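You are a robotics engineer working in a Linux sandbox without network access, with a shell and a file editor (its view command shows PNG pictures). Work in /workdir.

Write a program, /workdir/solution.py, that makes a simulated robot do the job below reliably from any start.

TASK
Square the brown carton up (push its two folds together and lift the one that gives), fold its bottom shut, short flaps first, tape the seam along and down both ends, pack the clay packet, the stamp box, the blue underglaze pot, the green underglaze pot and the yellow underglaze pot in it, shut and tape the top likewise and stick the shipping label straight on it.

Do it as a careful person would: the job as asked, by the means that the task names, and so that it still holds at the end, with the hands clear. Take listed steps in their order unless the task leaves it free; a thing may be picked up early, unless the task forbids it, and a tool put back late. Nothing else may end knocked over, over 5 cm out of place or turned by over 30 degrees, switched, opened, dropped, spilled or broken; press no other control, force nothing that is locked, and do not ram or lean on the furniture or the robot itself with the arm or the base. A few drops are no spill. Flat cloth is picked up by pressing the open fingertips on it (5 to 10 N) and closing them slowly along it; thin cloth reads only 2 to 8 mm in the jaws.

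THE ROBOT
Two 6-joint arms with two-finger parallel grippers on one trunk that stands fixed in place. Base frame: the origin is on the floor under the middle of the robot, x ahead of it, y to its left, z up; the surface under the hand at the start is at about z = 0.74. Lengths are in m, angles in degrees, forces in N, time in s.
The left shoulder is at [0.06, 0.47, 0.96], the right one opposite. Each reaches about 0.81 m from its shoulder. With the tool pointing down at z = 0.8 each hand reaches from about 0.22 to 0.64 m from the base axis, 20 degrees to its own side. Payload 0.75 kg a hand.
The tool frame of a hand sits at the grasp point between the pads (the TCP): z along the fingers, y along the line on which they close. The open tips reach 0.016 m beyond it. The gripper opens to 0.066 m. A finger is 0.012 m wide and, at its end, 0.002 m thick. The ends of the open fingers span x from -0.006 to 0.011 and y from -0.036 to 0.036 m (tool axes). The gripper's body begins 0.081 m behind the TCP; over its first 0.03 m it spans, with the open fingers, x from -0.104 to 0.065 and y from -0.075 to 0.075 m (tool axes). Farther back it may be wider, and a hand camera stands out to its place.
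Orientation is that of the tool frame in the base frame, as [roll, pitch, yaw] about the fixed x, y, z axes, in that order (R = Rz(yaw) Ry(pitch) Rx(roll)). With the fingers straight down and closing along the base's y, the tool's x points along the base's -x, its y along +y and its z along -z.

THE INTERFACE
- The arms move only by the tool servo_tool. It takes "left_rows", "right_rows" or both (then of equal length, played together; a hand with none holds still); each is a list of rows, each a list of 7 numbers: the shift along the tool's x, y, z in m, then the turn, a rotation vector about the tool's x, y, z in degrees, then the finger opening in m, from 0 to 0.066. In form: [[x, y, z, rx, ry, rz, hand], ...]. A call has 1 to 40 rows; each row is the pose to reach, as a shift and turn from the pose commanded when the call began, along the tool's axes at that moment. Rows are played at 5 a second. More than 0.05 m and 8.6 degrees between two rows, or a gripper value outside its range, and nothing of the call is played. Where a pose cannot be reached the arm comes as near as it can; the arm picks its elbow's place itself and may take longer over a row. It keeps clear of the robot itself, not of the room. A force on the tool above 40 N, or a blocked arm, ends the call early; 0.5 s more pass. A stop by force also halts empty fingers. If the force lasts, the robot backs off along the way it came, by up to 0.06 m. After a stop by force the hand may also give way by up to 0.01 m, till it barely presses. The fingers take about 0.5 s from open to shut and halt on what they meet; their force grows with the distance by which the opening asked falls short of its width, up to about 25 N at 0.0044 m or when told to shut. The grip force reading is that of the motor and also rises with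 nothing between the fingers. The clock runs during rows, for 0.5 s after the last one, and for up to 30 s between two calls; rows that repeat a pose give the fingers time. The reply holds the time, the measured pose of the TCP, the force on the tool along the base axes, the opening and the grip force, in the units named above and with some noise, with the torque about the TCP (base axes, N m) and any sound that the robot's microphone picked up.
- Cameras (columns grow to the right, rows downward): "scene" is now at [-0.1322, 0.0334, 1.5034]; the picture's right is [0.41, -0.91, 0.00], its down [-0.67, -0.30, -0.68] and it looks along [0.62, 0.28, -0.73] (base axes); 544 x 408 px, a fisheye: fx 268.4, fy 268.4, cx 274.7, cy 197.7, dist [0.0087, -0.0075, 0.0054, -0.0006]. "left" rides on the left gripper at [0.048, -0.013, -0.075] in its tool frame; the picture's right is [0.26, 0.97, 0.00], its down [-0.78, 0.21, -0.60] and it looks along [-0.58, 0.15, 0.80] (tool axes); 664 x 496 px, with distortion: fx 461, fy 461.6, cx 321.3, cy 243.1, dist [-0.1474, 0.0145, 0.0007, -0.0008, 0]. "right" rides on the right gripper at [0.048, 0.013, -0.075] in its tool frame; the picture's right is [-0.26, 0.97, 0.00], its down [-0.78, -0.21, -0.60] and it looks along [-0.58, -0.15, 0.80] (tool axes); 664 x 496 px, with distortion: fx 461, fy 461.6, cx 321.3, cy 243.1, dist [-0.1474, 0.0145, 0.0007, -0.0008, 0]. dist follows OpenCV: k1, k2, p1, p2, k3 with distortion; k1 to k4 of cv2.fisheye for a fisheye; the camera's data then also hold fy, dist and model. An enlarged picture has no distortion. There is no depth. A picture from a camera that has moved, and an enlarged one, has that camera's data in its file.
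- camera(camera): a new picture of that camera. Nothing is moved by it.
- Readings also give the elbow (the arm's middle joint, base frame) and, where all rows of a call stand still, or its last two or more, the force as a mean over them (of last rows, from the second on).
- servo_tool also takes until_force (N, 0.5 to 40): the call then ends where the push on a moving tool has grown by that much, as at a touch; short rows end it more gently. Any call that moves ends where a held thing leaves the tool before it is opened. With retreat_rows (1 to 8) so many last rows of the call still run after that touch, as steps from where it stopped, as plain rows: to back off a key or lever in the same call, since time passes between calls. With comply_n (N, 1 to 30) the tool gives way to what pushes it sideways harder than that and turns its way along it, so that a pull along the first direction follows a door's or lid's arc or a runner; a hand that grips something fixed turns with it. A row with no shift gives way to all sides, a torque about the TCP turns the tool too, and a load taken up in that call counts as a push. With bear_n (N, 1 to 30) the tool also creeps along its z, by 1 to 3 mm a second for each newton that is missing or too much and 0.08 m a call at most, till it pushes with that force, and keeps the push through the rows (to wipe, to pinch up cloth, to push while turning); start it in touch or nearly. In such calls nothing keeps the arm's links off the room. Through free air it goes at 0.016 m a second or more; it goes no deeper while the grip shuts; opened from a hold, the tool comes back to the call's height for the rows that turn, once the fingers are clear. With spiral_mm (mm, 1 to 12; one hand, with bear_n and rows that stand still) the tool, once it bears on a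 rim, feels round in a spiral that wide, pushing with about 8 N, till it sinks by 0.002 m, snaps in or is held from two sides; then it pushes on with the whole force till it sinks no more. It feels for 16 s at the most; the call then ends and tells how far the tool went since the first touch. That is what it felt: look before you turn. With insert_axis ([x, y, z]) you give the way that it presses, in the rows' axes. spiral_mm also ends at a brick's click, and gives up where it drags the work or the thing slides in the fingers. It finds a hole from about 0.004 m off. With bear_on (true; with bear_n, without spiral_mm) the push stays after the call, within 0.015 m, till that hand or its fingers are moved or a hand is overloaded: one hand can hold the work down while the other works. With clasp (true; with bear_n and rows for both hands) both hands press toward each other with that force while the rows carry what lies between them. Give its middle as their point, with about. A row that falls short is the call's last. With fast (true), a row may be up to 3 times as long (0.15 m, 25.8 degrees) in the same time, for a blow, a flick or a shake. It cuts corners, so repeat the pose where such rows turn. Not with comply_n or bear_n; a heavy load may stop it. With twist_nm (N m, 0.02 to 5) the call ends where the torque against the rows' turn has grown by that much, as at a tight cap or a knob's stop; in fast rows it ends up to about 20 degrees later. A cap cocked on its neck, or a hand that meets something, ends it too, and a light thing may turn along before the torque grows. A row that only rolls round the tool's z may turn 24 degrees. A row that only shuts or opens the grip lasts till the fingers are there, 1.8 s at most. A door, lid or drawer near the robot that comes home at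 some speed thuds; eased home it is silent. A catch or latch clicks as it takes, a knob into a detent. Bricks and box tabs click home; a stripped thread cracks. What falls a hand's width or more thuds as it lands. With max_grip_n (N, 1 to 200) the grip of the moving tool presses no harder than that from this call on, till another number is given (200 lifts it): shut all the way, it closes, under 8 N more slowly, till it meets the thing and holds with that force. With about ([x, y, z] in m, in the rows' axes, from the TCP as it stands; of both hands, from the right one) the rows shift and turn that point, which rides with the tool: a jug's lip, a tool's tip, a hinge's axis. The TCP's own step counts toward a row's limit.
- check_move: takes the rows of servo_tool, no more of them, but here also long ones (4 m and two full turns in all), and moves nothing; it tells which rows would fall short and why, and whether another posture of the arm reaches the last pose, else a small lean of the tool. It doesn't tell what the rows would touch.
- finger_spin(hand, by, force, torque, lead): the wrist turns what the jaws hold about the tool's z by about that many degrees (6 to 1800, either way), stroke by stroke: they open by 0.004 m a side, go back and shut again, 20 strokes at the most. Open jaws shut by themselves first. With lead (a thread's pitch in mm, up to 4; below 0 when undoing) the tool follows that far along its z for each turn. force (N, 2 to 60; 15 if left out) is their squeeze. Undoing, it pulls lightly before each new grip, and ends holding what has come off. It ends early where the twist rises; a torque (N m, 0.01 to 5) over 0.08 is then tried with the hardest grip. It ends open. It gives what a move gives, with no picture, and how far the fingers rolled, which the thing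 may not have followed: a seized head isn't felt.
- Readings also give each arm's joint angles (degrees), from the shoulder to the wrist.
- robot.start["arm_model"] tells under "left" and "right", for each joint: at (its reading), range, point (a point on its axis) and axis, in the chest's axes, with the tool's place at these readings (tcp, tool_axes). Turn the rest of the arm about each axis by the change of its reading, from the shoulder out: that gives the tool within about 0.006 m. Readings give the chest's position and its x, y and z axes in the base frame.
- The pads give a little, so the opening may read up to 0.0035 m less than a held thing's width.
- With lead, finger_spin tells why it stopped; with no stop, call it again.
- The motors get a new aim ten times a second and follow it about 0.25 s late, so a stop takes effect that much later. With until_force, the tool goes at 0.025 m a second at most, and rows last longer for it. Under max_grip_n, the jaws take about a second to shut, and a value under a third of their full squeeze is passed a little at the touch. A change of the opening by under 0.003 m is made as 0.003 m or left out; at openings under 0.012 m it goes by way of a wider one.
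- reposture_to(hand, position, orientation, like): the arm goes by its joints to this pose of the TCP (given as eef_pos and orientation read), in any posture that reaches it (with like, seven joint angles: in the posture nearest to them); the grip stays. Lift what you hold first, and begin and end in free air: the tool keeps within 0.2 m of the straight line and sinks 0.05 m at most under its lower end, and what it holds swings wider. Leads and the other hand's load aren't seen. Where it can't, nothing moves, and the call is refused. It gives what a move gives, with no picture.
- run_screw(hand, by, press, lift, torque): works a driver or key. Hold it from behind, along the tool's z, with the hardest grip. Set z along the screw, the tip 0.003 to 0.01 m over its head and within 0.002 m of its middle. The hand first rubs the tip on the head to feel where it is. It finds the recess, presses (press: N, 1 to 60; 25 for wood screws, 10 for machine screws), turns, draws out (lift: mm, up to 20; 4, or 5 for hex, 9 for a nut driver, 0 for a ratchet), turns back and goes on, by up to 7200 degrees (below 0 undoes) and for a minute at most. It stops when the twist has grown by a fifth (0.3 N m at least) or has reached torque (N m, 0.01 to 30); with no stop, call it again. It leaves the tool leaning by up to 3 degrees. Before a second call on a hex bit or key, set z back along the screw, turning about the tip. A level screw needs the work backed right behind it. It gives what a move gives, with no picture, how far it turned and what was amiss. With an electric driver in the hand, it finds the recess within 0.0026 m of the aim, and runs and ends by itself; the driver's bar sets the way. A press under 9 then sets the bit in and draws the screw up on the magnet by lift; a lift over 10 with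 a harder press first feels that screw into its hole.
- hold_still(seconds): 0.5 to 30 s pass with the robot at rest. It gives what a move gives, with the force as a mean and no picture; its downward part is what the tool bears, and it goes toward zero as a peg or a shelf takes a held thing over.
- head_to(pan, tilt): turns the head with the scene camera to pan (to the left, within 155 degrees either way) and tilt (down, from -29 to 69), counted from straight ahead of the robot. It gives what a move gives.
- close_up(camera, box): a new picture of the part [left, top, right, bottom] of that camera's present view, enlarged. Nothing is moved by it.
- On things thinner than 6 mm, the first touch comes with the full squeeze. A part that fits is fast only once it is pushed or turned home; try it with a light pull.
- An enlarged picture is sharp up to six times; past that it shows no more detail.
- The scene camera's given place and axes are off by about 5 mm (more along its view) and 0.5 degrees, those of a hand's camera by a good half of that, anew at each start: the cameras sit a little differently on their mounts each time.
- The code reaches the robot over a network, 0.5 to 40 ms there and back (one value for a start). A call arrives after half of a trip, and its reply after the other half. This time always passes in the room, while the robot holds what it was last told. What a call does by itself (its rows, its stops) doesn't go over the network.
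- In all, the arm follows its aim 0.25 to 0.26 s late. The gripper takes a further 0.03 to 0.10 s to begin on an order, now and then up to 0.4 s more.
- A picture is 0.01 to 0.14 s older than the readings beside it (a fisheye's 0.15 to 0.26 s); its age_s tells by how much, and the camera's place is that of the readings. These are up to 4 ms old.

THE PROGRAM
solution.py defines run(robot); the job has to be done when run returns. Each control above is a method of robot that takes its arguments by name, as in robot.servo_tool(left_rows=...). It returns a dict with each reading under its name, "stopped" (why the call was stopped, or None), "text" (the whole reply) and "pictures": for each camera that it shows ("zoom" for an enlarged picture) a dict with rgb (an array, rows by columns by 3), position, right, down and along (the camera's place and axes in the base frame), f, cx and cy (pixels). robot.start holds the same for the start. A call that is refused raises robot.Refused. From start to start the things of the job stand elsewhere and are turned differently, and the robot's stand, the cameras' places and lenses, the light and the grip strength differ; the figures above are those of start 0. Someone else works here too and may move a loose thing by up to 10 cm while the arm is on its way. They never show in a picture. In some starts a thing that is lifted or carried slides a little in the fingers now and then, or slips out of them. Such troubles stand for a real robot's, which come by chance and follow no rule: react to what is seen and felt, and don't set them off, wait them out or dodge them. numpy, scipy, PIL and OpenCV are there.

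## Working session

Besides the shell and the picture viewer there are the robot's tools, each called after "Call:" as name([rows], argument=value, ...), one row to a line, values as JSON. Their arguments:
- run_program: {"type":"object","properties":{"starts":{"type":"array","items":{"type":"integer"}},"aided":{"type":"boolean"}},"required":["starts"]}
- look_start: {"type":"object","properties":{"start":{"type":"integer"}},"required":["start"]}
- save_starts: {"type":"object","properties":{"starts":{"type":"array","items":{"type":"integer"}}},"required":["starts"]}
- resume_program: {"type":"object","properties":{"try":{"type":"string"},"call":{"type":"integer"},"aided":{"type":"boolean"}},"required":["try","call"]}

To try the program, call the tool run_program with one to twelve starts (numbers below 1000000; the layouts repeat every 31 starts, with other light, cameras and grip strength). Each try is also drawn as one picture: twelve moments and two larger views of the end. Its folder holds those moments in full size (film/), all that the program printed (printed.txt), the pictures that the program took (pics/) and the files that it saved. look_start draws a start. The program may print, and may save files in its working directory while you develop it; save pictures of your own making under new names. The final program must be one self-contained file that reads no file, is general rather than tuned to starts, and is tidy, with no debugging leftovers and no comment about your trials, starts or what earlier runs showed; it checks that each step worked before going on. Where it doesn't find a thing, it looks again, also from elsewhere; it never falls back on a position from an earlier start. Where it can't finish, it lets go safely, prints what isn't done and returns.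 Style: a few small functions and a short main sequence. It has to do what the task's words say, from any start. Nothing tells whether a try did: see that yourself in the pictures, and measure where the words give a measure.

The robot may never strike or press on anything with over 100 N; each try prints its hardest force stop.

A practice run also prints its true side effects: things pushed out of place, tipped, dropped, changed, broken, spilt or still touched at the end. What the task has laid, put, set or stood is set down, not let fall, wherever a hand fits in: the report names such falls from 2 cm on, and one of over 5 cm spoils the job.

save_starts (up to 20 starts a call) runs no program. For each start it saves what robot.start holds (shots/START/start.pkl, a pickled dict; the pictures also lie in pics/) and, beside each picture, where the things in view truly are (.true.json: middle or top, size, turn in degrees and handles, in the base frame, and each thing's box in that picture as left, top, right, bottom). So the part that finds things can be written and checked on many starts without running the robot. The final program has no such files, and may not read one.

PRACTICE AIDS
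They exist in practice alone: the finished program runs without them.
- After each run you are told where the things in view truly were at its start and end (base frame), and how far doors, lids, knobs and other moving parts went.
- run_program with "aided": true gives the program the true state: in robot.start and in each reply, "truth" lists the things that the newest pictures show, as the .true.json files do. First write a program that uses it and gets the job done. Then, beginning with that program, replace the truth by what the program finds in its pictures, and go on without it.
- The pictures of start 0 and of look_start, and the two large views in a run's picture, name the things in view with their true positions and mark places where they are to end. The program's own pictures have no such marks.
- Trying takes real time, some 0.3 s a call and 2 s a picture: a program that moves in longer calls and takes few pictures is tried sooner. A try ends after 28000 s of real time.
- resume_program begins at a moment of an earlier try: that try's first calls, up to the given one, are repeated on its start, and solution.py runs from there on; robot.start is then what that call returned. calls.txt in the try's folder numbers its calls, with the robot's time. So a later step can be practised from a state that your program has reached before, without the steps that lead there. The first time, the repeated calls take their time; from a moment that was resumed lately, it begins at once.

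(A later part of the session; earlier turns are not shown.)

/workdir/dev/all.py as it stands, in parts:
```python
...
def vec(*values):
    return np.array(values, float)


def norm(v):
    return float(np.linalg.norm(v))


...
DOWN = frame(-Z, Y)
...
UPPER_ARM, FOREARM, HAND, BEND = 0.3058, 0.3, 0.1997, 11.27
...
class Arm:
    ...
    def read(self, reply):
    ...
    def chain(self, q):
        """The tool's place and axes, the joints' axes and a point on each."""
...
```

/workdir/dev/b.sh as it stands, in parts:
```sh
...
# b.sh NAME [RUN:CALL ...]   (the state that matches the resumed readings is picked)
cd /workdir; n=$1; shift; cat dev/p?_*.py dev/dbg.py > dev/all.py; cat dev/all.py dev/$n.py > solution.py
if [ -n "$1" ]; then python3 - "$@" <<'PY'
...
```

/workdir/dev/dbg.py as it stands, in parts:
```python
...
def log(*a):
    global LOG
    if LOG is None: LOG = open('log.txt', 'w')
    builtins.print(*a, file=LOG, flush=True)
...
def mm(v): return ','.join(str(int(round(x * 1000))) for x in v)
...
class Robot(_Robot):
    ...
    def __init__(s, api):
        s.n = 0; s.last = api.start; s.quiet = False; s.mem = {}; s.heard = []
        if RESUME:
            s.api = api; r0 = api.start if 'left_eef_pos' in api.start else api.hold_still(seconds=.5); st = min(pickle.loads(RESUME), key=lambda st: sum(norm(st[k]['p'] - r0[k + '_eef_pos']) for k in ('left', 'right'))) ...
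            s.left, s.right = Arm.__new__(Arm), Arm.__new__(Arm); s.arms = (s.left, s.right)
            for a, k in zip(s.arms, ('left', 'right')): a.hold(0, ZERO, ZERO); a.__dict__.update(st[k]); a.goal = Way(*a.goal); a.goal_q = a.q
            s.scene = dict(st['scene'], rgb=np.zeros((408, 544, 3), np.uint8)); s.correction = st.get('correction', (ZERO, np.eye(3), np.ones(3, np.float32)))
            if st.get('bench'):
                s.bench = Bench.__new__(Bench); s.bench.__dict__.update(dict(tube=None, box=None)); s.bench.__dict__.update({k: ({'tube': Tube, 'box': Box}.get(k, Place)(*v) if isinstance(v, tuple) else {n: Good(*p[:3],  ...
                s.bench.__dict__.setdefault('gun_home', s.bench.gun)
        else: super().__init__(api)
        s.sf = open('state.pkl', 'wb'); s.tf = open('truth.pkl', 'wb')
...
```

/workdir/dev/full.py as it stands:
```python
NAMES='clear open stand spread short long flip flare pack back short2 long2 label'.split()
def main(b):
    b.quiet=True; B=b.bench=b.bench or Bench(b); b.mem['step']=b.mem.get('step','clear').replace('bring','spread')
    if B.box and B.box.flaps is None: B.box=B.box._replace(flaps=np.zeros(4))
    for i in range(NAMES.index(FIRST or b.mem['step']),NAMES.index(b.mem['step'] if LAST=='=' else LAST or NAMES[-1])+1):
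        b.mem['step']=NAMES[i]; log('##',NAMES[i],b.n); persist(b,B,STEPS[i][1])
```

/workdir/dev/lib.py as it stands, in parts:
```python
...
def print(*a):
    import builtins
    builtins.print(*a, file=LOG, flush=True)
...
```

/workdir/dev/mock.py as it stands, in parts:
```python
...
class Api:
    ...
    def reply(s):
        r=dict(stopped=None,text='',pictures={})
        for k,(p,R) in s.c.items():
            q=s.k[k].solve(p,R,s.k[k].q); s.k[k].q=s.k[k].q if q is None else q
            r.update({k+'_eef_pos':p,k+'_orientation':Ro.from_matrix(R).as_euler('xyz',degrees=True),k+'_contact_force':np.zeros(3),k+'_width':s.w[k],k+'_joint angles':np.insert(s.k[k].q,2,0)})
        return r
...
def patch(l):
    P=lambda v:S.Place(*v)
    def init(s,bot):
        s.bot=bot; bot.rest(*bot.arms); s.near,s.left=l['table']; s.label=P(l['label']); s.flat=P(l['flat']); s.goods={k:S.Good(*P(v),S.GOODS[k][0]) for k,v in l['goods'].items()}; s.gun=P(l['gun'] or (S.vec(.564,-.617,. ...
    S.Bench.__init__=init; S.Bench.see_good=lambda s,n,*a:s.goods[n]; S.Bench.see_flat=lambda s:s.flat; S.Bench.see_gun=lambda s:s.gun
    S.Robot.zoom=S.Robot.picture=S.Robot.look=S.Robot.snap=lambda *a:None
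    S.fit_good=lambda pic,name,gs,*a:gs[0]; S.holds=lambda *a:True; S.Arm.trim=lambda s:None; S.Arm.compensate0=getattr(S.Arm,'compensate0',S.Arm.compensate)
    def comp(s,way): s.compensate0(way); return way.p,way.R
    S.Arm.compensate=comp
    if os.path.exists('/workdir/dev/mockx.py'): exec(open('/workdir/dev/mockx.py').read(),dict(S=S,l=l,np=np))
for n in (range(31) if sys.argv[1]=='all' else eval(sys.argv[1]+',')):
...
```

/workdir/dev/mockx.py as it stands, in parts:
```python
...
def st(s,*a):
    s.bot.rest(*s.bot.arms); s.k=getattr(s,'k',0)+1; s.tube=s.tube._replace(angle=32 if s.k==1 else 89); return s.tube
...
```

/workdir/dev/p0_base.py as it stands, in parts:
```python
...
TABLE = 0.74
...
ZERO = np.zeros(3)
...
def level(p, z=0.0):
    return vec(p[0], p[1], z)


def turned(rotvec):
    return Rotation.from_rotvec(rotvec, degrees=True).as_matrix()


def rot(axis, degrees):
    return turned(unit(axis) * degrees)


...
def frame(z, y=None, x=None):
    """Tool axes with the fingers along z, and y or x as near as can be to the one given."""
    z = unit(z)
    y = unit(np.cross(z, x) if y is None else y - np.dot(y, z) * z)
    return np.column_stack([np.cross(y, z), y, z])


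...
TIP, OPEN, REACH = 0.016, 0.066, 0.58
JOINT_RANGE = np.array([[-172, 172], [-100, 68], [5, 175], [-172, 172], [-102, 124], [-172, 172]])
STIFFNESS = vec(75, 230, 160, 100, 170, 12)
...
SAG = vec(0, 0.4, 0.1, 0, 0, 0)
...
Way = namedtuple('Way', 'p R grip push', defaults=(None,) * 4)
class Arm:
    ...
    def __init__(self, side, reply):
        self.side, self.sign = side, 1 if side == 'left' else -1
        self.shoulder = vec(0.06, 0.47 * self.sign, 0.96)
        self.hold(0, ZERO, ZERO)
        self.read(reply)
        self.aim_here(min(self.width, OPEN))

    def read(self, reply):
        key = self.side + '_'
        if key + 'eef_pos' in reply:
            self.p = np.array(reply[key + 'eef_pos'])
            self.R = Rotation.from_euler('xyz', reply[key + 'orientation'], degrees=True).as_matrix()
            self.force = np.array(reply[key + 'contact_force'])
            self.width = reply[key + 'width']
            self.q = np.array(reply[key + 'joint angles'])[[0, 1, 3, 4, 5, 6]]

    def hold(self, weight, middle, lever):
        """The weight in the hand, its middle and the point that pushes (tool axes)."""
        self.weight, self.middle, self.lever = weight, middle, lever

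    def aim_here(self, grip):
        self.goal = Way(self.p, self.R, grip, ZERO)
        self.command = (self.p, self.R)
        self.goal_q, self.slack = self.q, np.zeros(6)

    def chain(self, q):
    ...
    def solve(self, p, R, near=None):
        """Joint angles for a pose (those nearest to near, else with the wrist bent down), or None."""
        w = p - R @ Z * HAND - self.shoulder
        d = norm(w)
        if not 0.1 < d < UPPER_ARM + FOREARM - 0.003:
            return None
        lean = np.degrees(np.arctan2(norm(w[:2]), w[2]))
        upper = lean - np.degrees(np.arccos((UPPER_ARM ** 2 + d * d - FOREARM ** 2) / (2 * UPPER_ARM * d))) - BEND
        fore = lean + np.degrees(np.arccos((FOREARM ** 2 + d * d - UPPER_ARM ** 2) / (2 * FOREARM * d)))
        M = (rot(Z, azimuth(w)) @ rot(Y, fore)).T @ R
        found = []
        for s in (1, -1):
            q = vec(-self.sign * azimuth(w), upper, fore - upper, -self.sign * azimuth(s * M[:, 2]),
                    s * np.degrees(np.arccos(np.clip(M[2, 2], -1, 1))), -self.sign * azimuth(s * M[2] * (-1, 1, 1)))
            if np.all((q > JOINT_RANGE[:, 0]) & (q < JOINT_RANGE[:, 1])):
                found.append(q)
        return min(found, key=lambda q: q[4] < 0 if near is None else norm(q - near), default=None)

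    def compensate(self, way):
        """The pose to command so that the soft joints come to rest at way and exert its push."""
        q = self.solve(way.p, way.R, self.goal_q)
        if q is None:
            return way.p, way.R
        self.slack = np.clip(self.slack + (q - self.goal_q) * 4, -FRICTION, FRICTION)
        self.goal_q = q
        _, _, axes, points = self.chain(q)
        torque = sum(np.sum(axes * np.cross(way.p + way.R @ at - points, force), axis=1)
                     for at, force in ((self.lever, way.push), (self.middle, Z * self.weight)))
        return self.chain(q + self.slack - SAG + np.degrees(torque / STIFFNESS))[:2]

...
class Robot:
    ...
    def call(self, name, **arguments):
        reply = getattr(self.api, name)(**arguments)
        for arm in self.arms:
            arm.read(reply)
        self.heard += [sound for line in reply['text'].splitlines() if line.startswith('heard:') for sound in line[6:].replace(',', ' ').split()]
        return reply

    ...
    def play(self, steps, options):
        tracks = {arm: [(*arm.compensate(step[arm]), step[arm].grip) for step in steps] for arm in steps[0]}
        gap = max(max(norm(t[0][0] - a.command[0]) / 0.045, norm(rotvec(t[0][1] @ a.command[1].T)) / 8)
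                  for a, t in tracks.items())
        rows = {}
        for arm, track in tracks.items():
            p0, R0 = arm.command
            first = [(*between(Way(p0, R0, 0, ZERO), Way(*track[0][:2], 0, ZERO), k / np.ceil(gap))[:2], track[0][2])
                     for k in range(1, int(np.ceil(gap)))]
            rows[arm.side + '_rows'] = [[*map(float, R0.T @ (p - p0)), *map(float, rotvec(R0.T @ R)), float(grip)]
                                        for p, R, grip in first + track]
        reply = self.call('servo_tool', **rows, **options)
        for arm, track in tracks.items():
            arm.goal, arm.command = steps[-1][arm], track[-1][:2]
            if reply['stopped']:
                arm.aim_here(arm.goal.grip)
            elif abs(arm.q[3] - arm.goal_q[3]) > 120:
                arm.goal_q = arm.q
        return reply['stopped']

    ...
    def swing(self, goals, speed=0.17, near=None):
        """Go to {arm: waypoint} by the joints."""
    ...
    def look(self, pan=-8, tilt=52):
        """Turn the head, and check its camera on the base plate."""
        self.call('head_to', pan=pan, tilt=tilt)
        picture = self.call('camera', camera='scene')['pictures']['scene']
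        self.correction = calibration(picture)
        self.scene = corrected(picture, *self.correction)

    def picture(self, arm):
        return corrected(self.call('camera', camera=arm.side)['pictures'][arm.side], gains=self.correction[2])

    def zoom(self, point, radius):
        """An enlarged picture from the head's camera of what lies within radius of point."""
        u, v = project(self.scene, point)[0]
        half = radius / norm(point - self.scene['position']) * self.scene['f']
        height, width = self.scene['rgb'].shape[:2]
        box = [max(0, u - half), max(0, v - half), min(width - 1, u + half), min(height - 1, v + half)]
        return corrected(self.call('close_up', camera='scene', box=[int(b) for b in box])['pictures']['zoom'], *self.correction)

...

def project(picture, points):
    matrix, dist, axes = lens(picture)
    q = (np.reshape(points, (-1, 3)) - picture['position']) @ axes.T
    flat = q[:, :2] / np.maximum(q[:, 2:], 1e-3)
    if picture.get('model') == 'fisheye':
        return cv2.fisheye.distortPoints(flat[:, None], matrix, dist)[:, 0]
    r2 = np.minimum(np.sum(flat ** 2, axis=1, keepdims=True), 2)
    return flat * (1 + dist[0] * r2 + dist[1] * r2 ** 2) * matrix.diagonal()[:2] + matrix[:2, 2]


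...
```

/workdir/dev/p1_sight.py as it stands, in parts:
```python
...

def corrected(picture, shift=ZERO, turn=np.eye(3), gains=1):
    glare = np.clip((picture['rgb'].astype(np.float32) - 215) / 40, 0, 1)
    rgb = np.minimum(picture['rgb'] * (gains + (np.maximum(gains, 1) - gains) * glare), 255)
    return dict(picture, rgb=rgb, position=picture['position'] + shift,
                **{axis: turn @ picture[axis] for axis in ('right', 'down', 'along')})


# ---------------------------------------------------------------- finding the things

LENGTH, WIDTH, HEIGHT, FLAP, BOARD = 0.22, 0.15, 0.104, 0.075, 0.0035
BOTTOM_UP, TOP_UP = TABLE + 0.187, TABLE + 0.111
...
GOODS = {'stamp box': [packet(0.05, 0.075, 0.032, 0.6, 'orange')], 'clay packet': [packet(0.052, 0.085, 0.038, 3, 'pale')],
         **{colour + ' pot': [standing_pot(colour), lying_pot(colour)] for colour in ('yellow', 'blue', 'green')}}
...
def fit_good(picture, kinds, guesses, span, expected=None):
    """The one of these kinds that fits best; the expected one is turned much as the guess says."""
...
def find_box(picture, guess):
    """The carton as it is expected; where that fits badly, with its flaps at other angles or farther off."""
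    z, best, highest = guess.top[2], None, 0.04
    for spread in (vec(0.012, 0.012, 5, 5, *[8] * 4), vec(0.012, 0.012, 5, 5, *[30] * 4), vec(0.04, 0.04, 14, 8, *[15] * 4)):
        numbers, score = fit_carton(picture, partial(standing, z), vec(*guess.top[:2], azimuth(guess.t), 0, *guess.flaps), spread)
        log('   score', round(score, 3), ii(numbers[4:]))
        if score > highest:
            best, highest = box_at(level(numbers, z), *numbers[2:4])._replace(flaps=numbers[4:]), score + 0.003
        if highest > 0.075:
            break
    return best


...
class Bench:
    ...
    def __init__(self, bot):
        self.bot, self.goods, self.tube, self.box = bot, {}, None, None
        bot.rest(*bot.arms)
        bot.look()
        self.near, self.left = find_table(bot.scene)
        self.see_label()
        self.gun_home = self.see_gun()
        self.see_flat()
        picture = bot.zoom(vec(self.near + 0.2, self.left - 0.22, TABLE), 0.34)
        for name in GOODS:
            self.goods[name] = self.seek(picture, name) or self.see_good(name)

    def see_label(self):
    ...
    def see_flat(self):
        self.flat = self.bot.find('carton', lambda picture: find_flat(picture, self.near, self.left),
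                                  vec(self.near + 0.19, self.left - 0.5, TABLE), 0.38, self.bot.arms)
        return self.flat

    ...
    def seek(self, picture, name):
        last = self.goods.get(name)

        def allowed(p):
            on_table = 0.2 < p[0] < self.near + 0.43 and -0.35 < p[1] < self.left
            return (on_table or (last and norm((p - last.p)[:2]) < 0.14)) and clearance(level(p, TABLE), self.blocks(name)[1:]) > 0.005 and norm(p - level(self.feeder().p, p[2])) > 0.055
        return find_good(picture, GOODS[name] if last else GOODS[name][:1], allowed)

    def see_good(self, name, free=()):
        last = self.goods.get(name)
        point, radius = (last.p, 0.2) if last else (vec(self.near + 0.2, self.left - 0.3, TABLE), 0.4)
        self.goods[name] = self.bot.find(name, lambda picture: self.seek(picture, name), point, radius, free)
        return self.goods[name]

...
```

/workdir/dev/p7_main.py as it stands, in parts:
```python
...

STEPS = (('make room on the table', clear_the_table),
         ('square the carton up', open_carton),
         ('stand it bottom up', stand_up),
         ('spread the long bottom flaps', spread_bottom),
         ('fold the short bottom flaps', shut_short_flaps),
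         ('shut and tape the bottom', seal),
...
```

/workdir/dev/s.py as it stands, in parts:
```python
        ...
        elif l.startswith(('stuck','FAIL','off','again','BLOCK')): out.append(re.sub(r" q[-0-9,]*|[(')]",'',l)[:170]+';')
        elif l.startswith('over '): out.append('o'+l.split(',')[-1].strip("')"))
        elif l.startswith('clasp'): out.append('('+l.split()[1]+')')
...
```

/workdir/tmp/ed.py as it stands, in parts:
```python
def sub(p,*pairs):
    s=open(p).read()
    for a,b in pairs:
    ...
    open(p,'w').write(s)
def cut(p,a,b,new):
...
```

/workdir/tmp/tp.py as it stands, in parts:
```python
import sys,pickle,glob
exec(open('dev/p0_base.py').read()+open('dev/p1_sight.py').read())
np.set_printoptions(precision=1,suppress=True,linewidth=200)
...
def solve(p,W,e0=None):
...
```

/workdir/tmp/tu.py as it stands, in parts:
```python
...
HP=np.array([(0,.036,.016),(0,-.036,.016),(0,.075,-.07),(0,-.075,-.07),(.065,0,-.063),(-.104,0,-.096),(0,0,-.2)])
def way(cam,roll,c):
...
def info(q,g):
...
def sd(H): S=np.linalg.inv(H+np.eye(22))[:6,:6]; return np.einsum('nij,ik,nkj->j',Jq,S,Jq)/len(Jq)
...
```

```bash
cd /workdir && mkdir -p dev/old/pre_cal && cp dev/p?_*.py dev/old/pre_cal/ && cat > tmp/tv.py <<'EOF'
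import sys; sys.path.insert(0,'tmp')
from ts import *
from itertools import permutations
src=open('tmp/tu.py').read().split('rng=np.random')[0]; exec(src)
rng=np.random.default_rng(int(sys.argv[2])); cand=[]; S=[0,6,12,20]
while len(cand)<500:
    cam=vec(rng.integers(5,13)*.05,rng.integers(-8,11)*.05,rng.integers(19,25)*.05); roll=rng.integers(-6,6)*30; good=True
    for c in ext:
        p,R=way(cam,roll,c); q=a.solve(p,R); w=p-R@Z*HAND-a.shoulder
        if q is None or not(.22<norm(c-cam)<.62 and 22<q[4]<112 and abs(q[3])<100 and abs(q[5])<145 and q[1]<60 and 35<q[2]<138 and abs(q[0])<88 and norm(w[:2])>.15 and (p+HP@R.T)[:,2].min()>.92 and (p+HP@R.T)[:,0].max()<.62 and (p+HP@R.T)[:,0].min()>.12): good=False; break
    if good: qs=[a.solve(*way(cam,roll,C[i])) for i in S]; cand.append((cam,roll,qs[0],[info(q,G[i]) for q,i in zip(qs,S)])) if all(q is not None for q in qs) else 0
cost=lambda I:np.mean([sd(sum(cand[i][3][j] for i in I)) for j in range(len(S))],0)
rest=a.solve(vec(.3,.47*a.sign,1.08),DOWN)
def low(qa,qb):
    z=[]
    for t in np.linspace(0,1,11): p,R=a.chain(qa+(qb-qa)*t)[:2]; z.append((p+HP@R.T)[:,2].min())
    return min(z)
for N in(6,7):
    I=[]
    for it in range(N*3):
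        if len(I)==N: I.pop(0)
        I.append(min((i for i in range(len(cand)) if i not in I),key=lambda i:cost(I+[i]).sum()))
    Q=[[a.solve(*way(cand[i][0],cand[i][1],c)) for i in I]+[rest] for c in ext]
    Lo=np.array([[min(low(q[i],q[j]) for q in Q) for j in range(N+1)] for i in range(N+1)]); T=np.array([[abs(Q[0][i]-Q[0][j]).max() for j in range(N+1)] for i in range(N+1)])
    def tour(o): o=(N,)+o+(N,); return sum(T[i,j]+5000*max(0,.9-Lo[i,j]) for i,j in zip(o,o[1:]))
    o=min(permutations(range(N)),key=tour); oo=(N,)+o+(N,)
    print(N,np.sqrt(cost(I)).round(2),round(tour(o)),'low',[round(Lo[i,j],2) for i,j in zip(oo,oo[1:])])
    for k in o: i=I[k]; print('  ',(cand[i][0]*100).round(),cand[i][1],cand[i][2].round())
EOF
(time python3 tmp/tv.py left 0 > tmp/l.txt 2>&1) & python3 tmp/tv.py right 0 > tmp/r.txt 2>&1; wait; cat tmp/l.txt tmp/r.txt
```

```text
[356.6 -10.6 780. ] [511.6 245.6 780. ]
6 [0.5 0.4 0.4 0.2 0.3 0.8] 626 low [np.float64(0.94), np.float64(0.92), np.float64(0.91), np.float64(0.95), np.float64(0.95), np.float64(0.99), np.float64(0.99)]
   [ 40.  35. 105.] 60 [ -2.  10. 119.  76.  73.  13.]
   [ 60.  50. 105.] -60 [-16.  28.  86.  71.  73. 113.]
   [ 25.  10. 105.] -120 [ 63.  28.  68. -19. 104.  31.]
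   [ 25.  35. 105.] -120 [ 51. -19. 129. -33.  62. -15.]
   [ 25.  20. 115.] 60 [  65.  -26.  135.  -76.   32. -131.]
   [ 35.   5. 110.] 90 [  66.   14.   95.  -60.   55. -144.]
7 [0.5 0.4 0.3 0.2 0.3 0.8] 680 low [np.float64(0.95), np.float64(0.94), np.float64(0.91), np.float64(0.95), np.float64(0.95), np.float64(0.94), np.float64(0.96), np.float64(0.96)]
   [ 25.  50. 105.] 90 [-35.  -1. 133.  55. 101. -32.]
   [ 40.  35. 105.] 120 [  5.  17.  95.  42.  87. -10.]
   [ 35.   5. 110.] 90 [  66.   14.   95.  -60.   55. -144.]
   [ 25.  35. 105.] -120 [ 51. -19. 129. -33.  62. -15.]
   [ 25.  10. 105.] -120 [ 63.  28.  68. -19. 104.  31.]
   [ 40.  50. 110.] -60 [-15. -21. 137.  78.  40. 120.]
   [ 60.  50. 105.] -60 [-16.  28.  86.  71.  73. 113.]
[356.6 -10.6 780. ] [511.6 245.6 780. ]
6 [0.4 0.3 0.3 0.2 0.5 0.7] 477 low [np.float64(0.96), np.float64(0.95), np.float64(0.91), np.float64(0.92), np.float64(0.95), np.float64(0.94), np.float64(0.94)]
   [ 25. -25. 105.] 120 [ 65. -14. 125. -39.  46. -15.]
   [ 25.  -5. 105.] 90 [ 79.  29.  75. -52.  78. -19.]
   [ 45. -30. 100.] -180 [ 19.  21.  87.  33.  72. -77.]
   [ 25. -20. 110.] -90 [ 31.  -8. 129.  88.  56.  -5.]
   [ 55. -20. 110.] 0 [17. 33. 80. 94. 68. 66.]
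   [ 25.   0. 105.] -150 [59. 22. 80. 20. 48. 38.]
7 [0.4 0.3 0.2 0.2 0.4 0.7] 519 low [np.float64(1.0), np.float64(0.94), np.float64(0.94), np.float64(0.92), np.float64(0.94), np.float64(0.92), np.float64(0.95), np.float64(0.96)]
   [ 25. -20. 110.] -90 [ 31.  -8. 129.  88.  56.  -5.]
   [ 45. -30. 105.] -60 [ 7. 32. 93. 85. 97.  4.]
   [ 45. -15. 105.] -60 [24. 36. 83. 87. 76. 17.]
   [ 60. -25. 105.] 60 [ 16.  28.  88.  90.  45. 118.]
   [ 25.   0. 105.] -150 [59. 22. 80. 20. 48. 38.]
   [ 25.  -5. 105.] 90 [ 79.  29.  75. -52.  78. -19.]
   [ 25. -25. 105.] 120 [ 65. -14. 125. -39.  46. -15.]
real	0m21.294s
user	0m20.977s
sys	0m0.084s
```

```bash
cd /workdir && cat > dev/p1_true.py <<'EOF'


# ---------------------------------------------------------------- checking the arms by their cameras

# Where each hand's camera looks at the goods from, and how it is rolled.
VIEWS = {'left': ((0.25, 0.5, 1.05, 90), (0.4, 0.35, 1.05, 120), (0.35, 0.05, 1.1, 90), (0.25, 0.35, 1.05, -120),
                  (0.25, 0.1, 1.05, -120), (0.4, 0.5, 1.1, -60), (0.6, 0.5, 1.05, -60)),
         'right': ((0.25, -0.2, 1.1, -90), (0.45, -0.3, 1.05, -60), (0.45, -0.15, 1.05, -60), (0.6, -0.25, 1.05, 60),
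                   (0.25, 0, 1.05, -150), (0.25, -0.05, 1.05, 90), (0.25, -0.25, 1.05, 120))}
# The usual size of each of an arm's errors.
DOUBT = vec(1.2, 0.4, 0.4, 3, 1.5, 1.5, 0.003, 0.003, 0.003, 0.3, 0.3, 0.3)


def viewpoint(arm, view, target):
    place, mount, along = vec(*view[:3]), vec(0.048, -0.013 * arm.sign, -0.075), vec(-0.58, 0.15 * arm.sign, 0.8)
    R = frame(target - place, x=Z) @ rot(Z, view[3]) @ frame(along, x=X).T
    return Way(place - R @ mount, R, OPEN, ZERO)


def top_of(good):
    return level(good.p, TABLE + good.kind.height)


def pixel_of(picture, good, span):
    seen = fit_good(picture, [good.kind], [good], span, good.kind)
    return project(picture, top_of(seen))[0] if seen else vec(np.nan, np.nan)


def likeliest_errors(arm, shots, goods, pixels):
    """The errors with which the goods come to lie at these pixels of the shots, and how many of them then do."""
    def misses(v):
        tops = [top_of(good) + level(shift) * 0.0015 for good, shift in zip(goods, v[12:].reshape(-1, 2))]
        return np.array([project(arm.camera(*shot, v[:12] * DOUBT), tops) for shot in shots]) - pixels

    v = np.zeros(12 + 2 * len(goods))
    for loss in ('soft_l1', 'cauchy'):
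        v = least_squares(lambda v: np.r_[np.nan_to_num(misses(v)).ravel(), v * 0.7], v, loss=loss, f_scale=1.5).x
    return v[:12] * DOUBT, np.sum(np.linalg.norm(misses(v), axis=-1) < 2)


def learn_errors(bot, arm, goods):
    """Look at the goods from many sides, and find the errors that make these pictures agree with the head's."""
    shots, errors = [], np.zeros(12)
    for view in VIEWS[arm.side]:
        bot.swing({arm: viewpoint(arm, view, np.mean([top_of(good) for good in goods], axis=0))}, 0.22)
        shots.append((bot.picture(arm), arm.q))
    bot.rest(arm)
    for span in (0.04, 0.012):
        pixels = np.array([[pixel_of(arm.camera(*shot, errors), good, span) for good in goods] for shot in shots])
        errors, agreeing = likeliest_errors(arm, shots, goods, pixels)
        log(bot.n, 'errors', arm.side, errors[:6].round(1), mm(errors[6:9]), agreeing, 'of', np.isfinite(pixels[..., 0]).sum())
    if agreeing >= 14:
        arm.errors = errors


def true_up(bot, bench):
    for arm in bot.arms * 3:
        if not arm.errors.any():
            bench.see_goods()
            learn_errors(bot, arm, list(bench.goods.values()))
EOF
cat > tmp/e.py <<'EOF'
exec(open('tmp/ed.py').read())
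sub('dev/p0_base.py',
("""        self.hold(0, ZERO, ZERO)
        self.read(reply)
""","""        self.errors = np.zeros(12)  # of the joints' readings, of the camera's place and of its axes
        self.hold(0, ZERO, ZERO)
        self.read(reply)
"""),
("""            self.p = np.array(reply[key + 'eef_pos'])
            self.R = Rotation.from_euler('xyz', reply[key + 'orientation'], degrees=True).as_matrix()
            self.force = np.array(reply[key + 'contact_force'])
            self.width = reply[key + 'width']
            self.q = np.array(reply[key + 'joint angles'])[[0, 1, 3, 4, 5, 6]]
""","""            self.as_read = (np.array(reply[key + 'eef_pos']), Rotation.from_euler('xyz', reply[key + 'orientation'], degrees=True).as_matrix())
            self.force = np.array(reply[key + 'contact_force'])
            self.width = reply[key + 'width']
            self.q = np.array(reply[key + 'joint angles'])[[0, 1, 3, 4, 5, 6]]
            self.p, self.R = self.amended(*self.as_read, self.q, self.errors)

    def amended(self, p, R, q, errors):
        \"\"\"The true place and axes of something on the hand that is read at p, R.\"\"\"
        (p0, R0), (p1, R1) = self.chain(q)[:2], self.chain(q + errors[:6])[:2]
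        return p1 + R1 @ R0.T @ (p - p0), R1 @ R0.T @ R

    def camera(self, picture, q, errors):
        \"\"\"The hand's picture with its camera where it truly is.\"\"\"
        tool = self.chain(q)[1]
        p, turn = self.amended(picture['position'] + tool @ errors[6:9], turned(tool @ errors[9:]), q, errors)
        return repositioned(picture, p, turn)
"""),
("        self.command = (self.p, self.R)\n        self.goal_q, self.slack = self.q, np.zeros(6)\n",
 "        self.command = self.as_read\n        self.goal_q, self.slack = self.q + self.errors[:6], np.zeros(6)\n"),
("            if np.all((q > JOINT_RANGE[:, 0]) & (q < JOINT_RANGE[:, 1])):","            if np.all((q - self.errors[:6] > JOINT_RANGE[:, 0]) & (q - self.errors[:6] < JOINT_RANGE[:, 1])):"),
("""        if q is None:
            return way.p, way.R
""","""        if q is None:
            return self.amended(way.p, way.R, self.goal_q, -self.errors)
"""),
("self.chain(q + self.slack - SAG + np.degrees(torque / STIFFNESS))[:2]","self.chain(q - self.errors[:6] + self.slack - SAG + np.degrees(torque / STIFFNESS))[:2]"),
("                arm.goal_q = arm.q\n","                arm.goal_q = arm.q + arm.errors[:6]\n"),
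("""        self.scene = corrected(picture, *self.correction)""","""        self.scene = corrected(picture, *self.correction)"""),
("""        return corrected(self.call('camera', camera=arm.side)['pictures'][arm.side], gains=self.correction[2])""",
"""        picture = self.call('camera', camera=arm.side)['pictures'][arm.side]
        return arm.camera(balanced(picture, self.correction[2]), arm.q, arm.errors)"""),
("""def project(picture, points):""","""def repositioned(picture, position, turn):
    return dict(picture, position=position, **{axis: turn @ picture[axis] for axis in ('right', 'down', 'along')})


def project(picture, points):"""),
)
cut('dev/p1_sight.py',"def corrected(picture,","\n\n# ---------------------------------------------------------------- finding the things","""def balanced(picture, gains):
    glare = np.clip((picture['rgb'].astype(np.float32) - 215) / 40, 0, 1)
    return dict(picture, rgb=np.minimum(picture['rgb'] * (gains + (np.maximum(gains, 1) - gains) * glare), 255))


def corrected(picture, shift, turn, gains):
    return repositioned(balanced(picture, gains), picture['position'] + shift, turn)
""")
sub('dev/p1_sight.py',
("""        self.see_flat()
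        picture = bot.zoom(vec(self.near + 0.2, self.left - 0.22, TABLE), 0.34)
        for name in GOODS:
            self.goods[name] = self.seek(picture, name) or self.see_good(name)
""","""        self.see_flat()
"""),
("""    def see_good(self, name, free=()):""","""    def see_goods(self):
        picture = self.bot.zoom(vec(self.near + 0.2, self.left - 0.22, TABLE), 0.34)
        for name in GOODS:
            self.goods[name] = self.seek(picture, name) or self.see_good(name)

    def see_good(self, name, free=()):"""),
("highest = guess.top[2], None, 0.04","highest = guess.top[2], None, 0.018"))
sub('dev/p7_main.py',("STEPS = (('make room","STEPS = (('check the arms by their cameras', true_up),\n         ('make room"))
sub('dev/full.py',("'clear open","'cal clear open"),("b.mem.get('step','clear')","b.mem.get('step','cal')"))
sub('dev/dbg.py',("a.hold(0, ZERO, ZERO); a.__dict__.update(st[k]); a.goal = Way(*a.goal); a.goal_q = a.q","a.hold(0, ZERO, ZERO); a.errors = np.zeros(12); a.__dict__.update(st[k]); a.goal = Way(*a.goal); a.goal_q = a.q + a.errors[:6]; a.__dict__.setdefault('as_read', (a.p, a.R))"))
open('dev/mockx.py','a').write("\nS.STEPS=((S.STEPS[0][0],lambda bot,bench:[(bot.swing({a:S.viewpoint(a,v,np.mean([S.top_of(g) for g in bench.goods.values()],axis=0))},.22) if v else bot.rest(a)) for a in bot.arms for v in (*S.VIEWS[a.side],0)]),)+S.STEPS[1:]\n")
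sub('dev/s.py',("r'!\\d+ \\w*>set_down . the force on the tool chan'","r'!\\d+ set_down>gets_through . the force on the tool chan'"),("        elif l.startswith('over ')","        elif re.match(r'\\d+ errors',l): out.append('c'+l.split()[-3]+'/'+l.split()[-1])\n        elif l.startswith('over ')"))
EOF
python3 tmp/e.py && cat tmp/ed.py && grep -n "corrected(" dev/p?_*.py dev/dbg.py && grep -n "\.q\b" dev/p?_*.py
```

```text
def sub(p,*pairs):
    s=open(p).read()
    for a,b in pairs:
        assert s.count(a)==1,(p,a,s.count(a)); s=s.replace(a,b)
    open(p,'w').write(s)
def cut(p,a,b,new):
    s=open(p).read(); i=s.index(a); j=s.index(b,i) if b else len(s); open(p,'w').write(s[:i]+new+s[j:])
dev/p0_base.py:315:        self.scene = corrected(picture, *self.correction)
dev/p0_base.py:327:        return corrected(self.call('close_up', camera='scene', box=[int(b) for b in box])['pictures']['zoom'], *self.correction)
dev/p1_sight.py:173:def corrected(picture, shift, turn, gains):
dev/p0_base.py:127:            self.q = np.array(reply[key + 'joint angles'])[[0, 1, 3, 4, 5, 6]]
dev/p0_base.py:128:            self.p, self.R = self.amended(*self.as_read, self.q, self.errors)
dev/p0_base.py:148:        self.goal_q, self.slack = self.q + self.errors[:6], np.zeros(6)
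dev/p0_base.py:282:            elif abs(arm.q[3] - arm.goal_q[3]) > 120:
dev/p0_base.py:283:                arm.goal_q = arm.q + arm.errors[:6]
dev/p0_base.py:319:        return arm.camera(balanced(picture, self.correction[2]), arm.q, arm.errors)
dev/p1_true.py:46:        shots.append((bot.picture(arm), arm.q))
```

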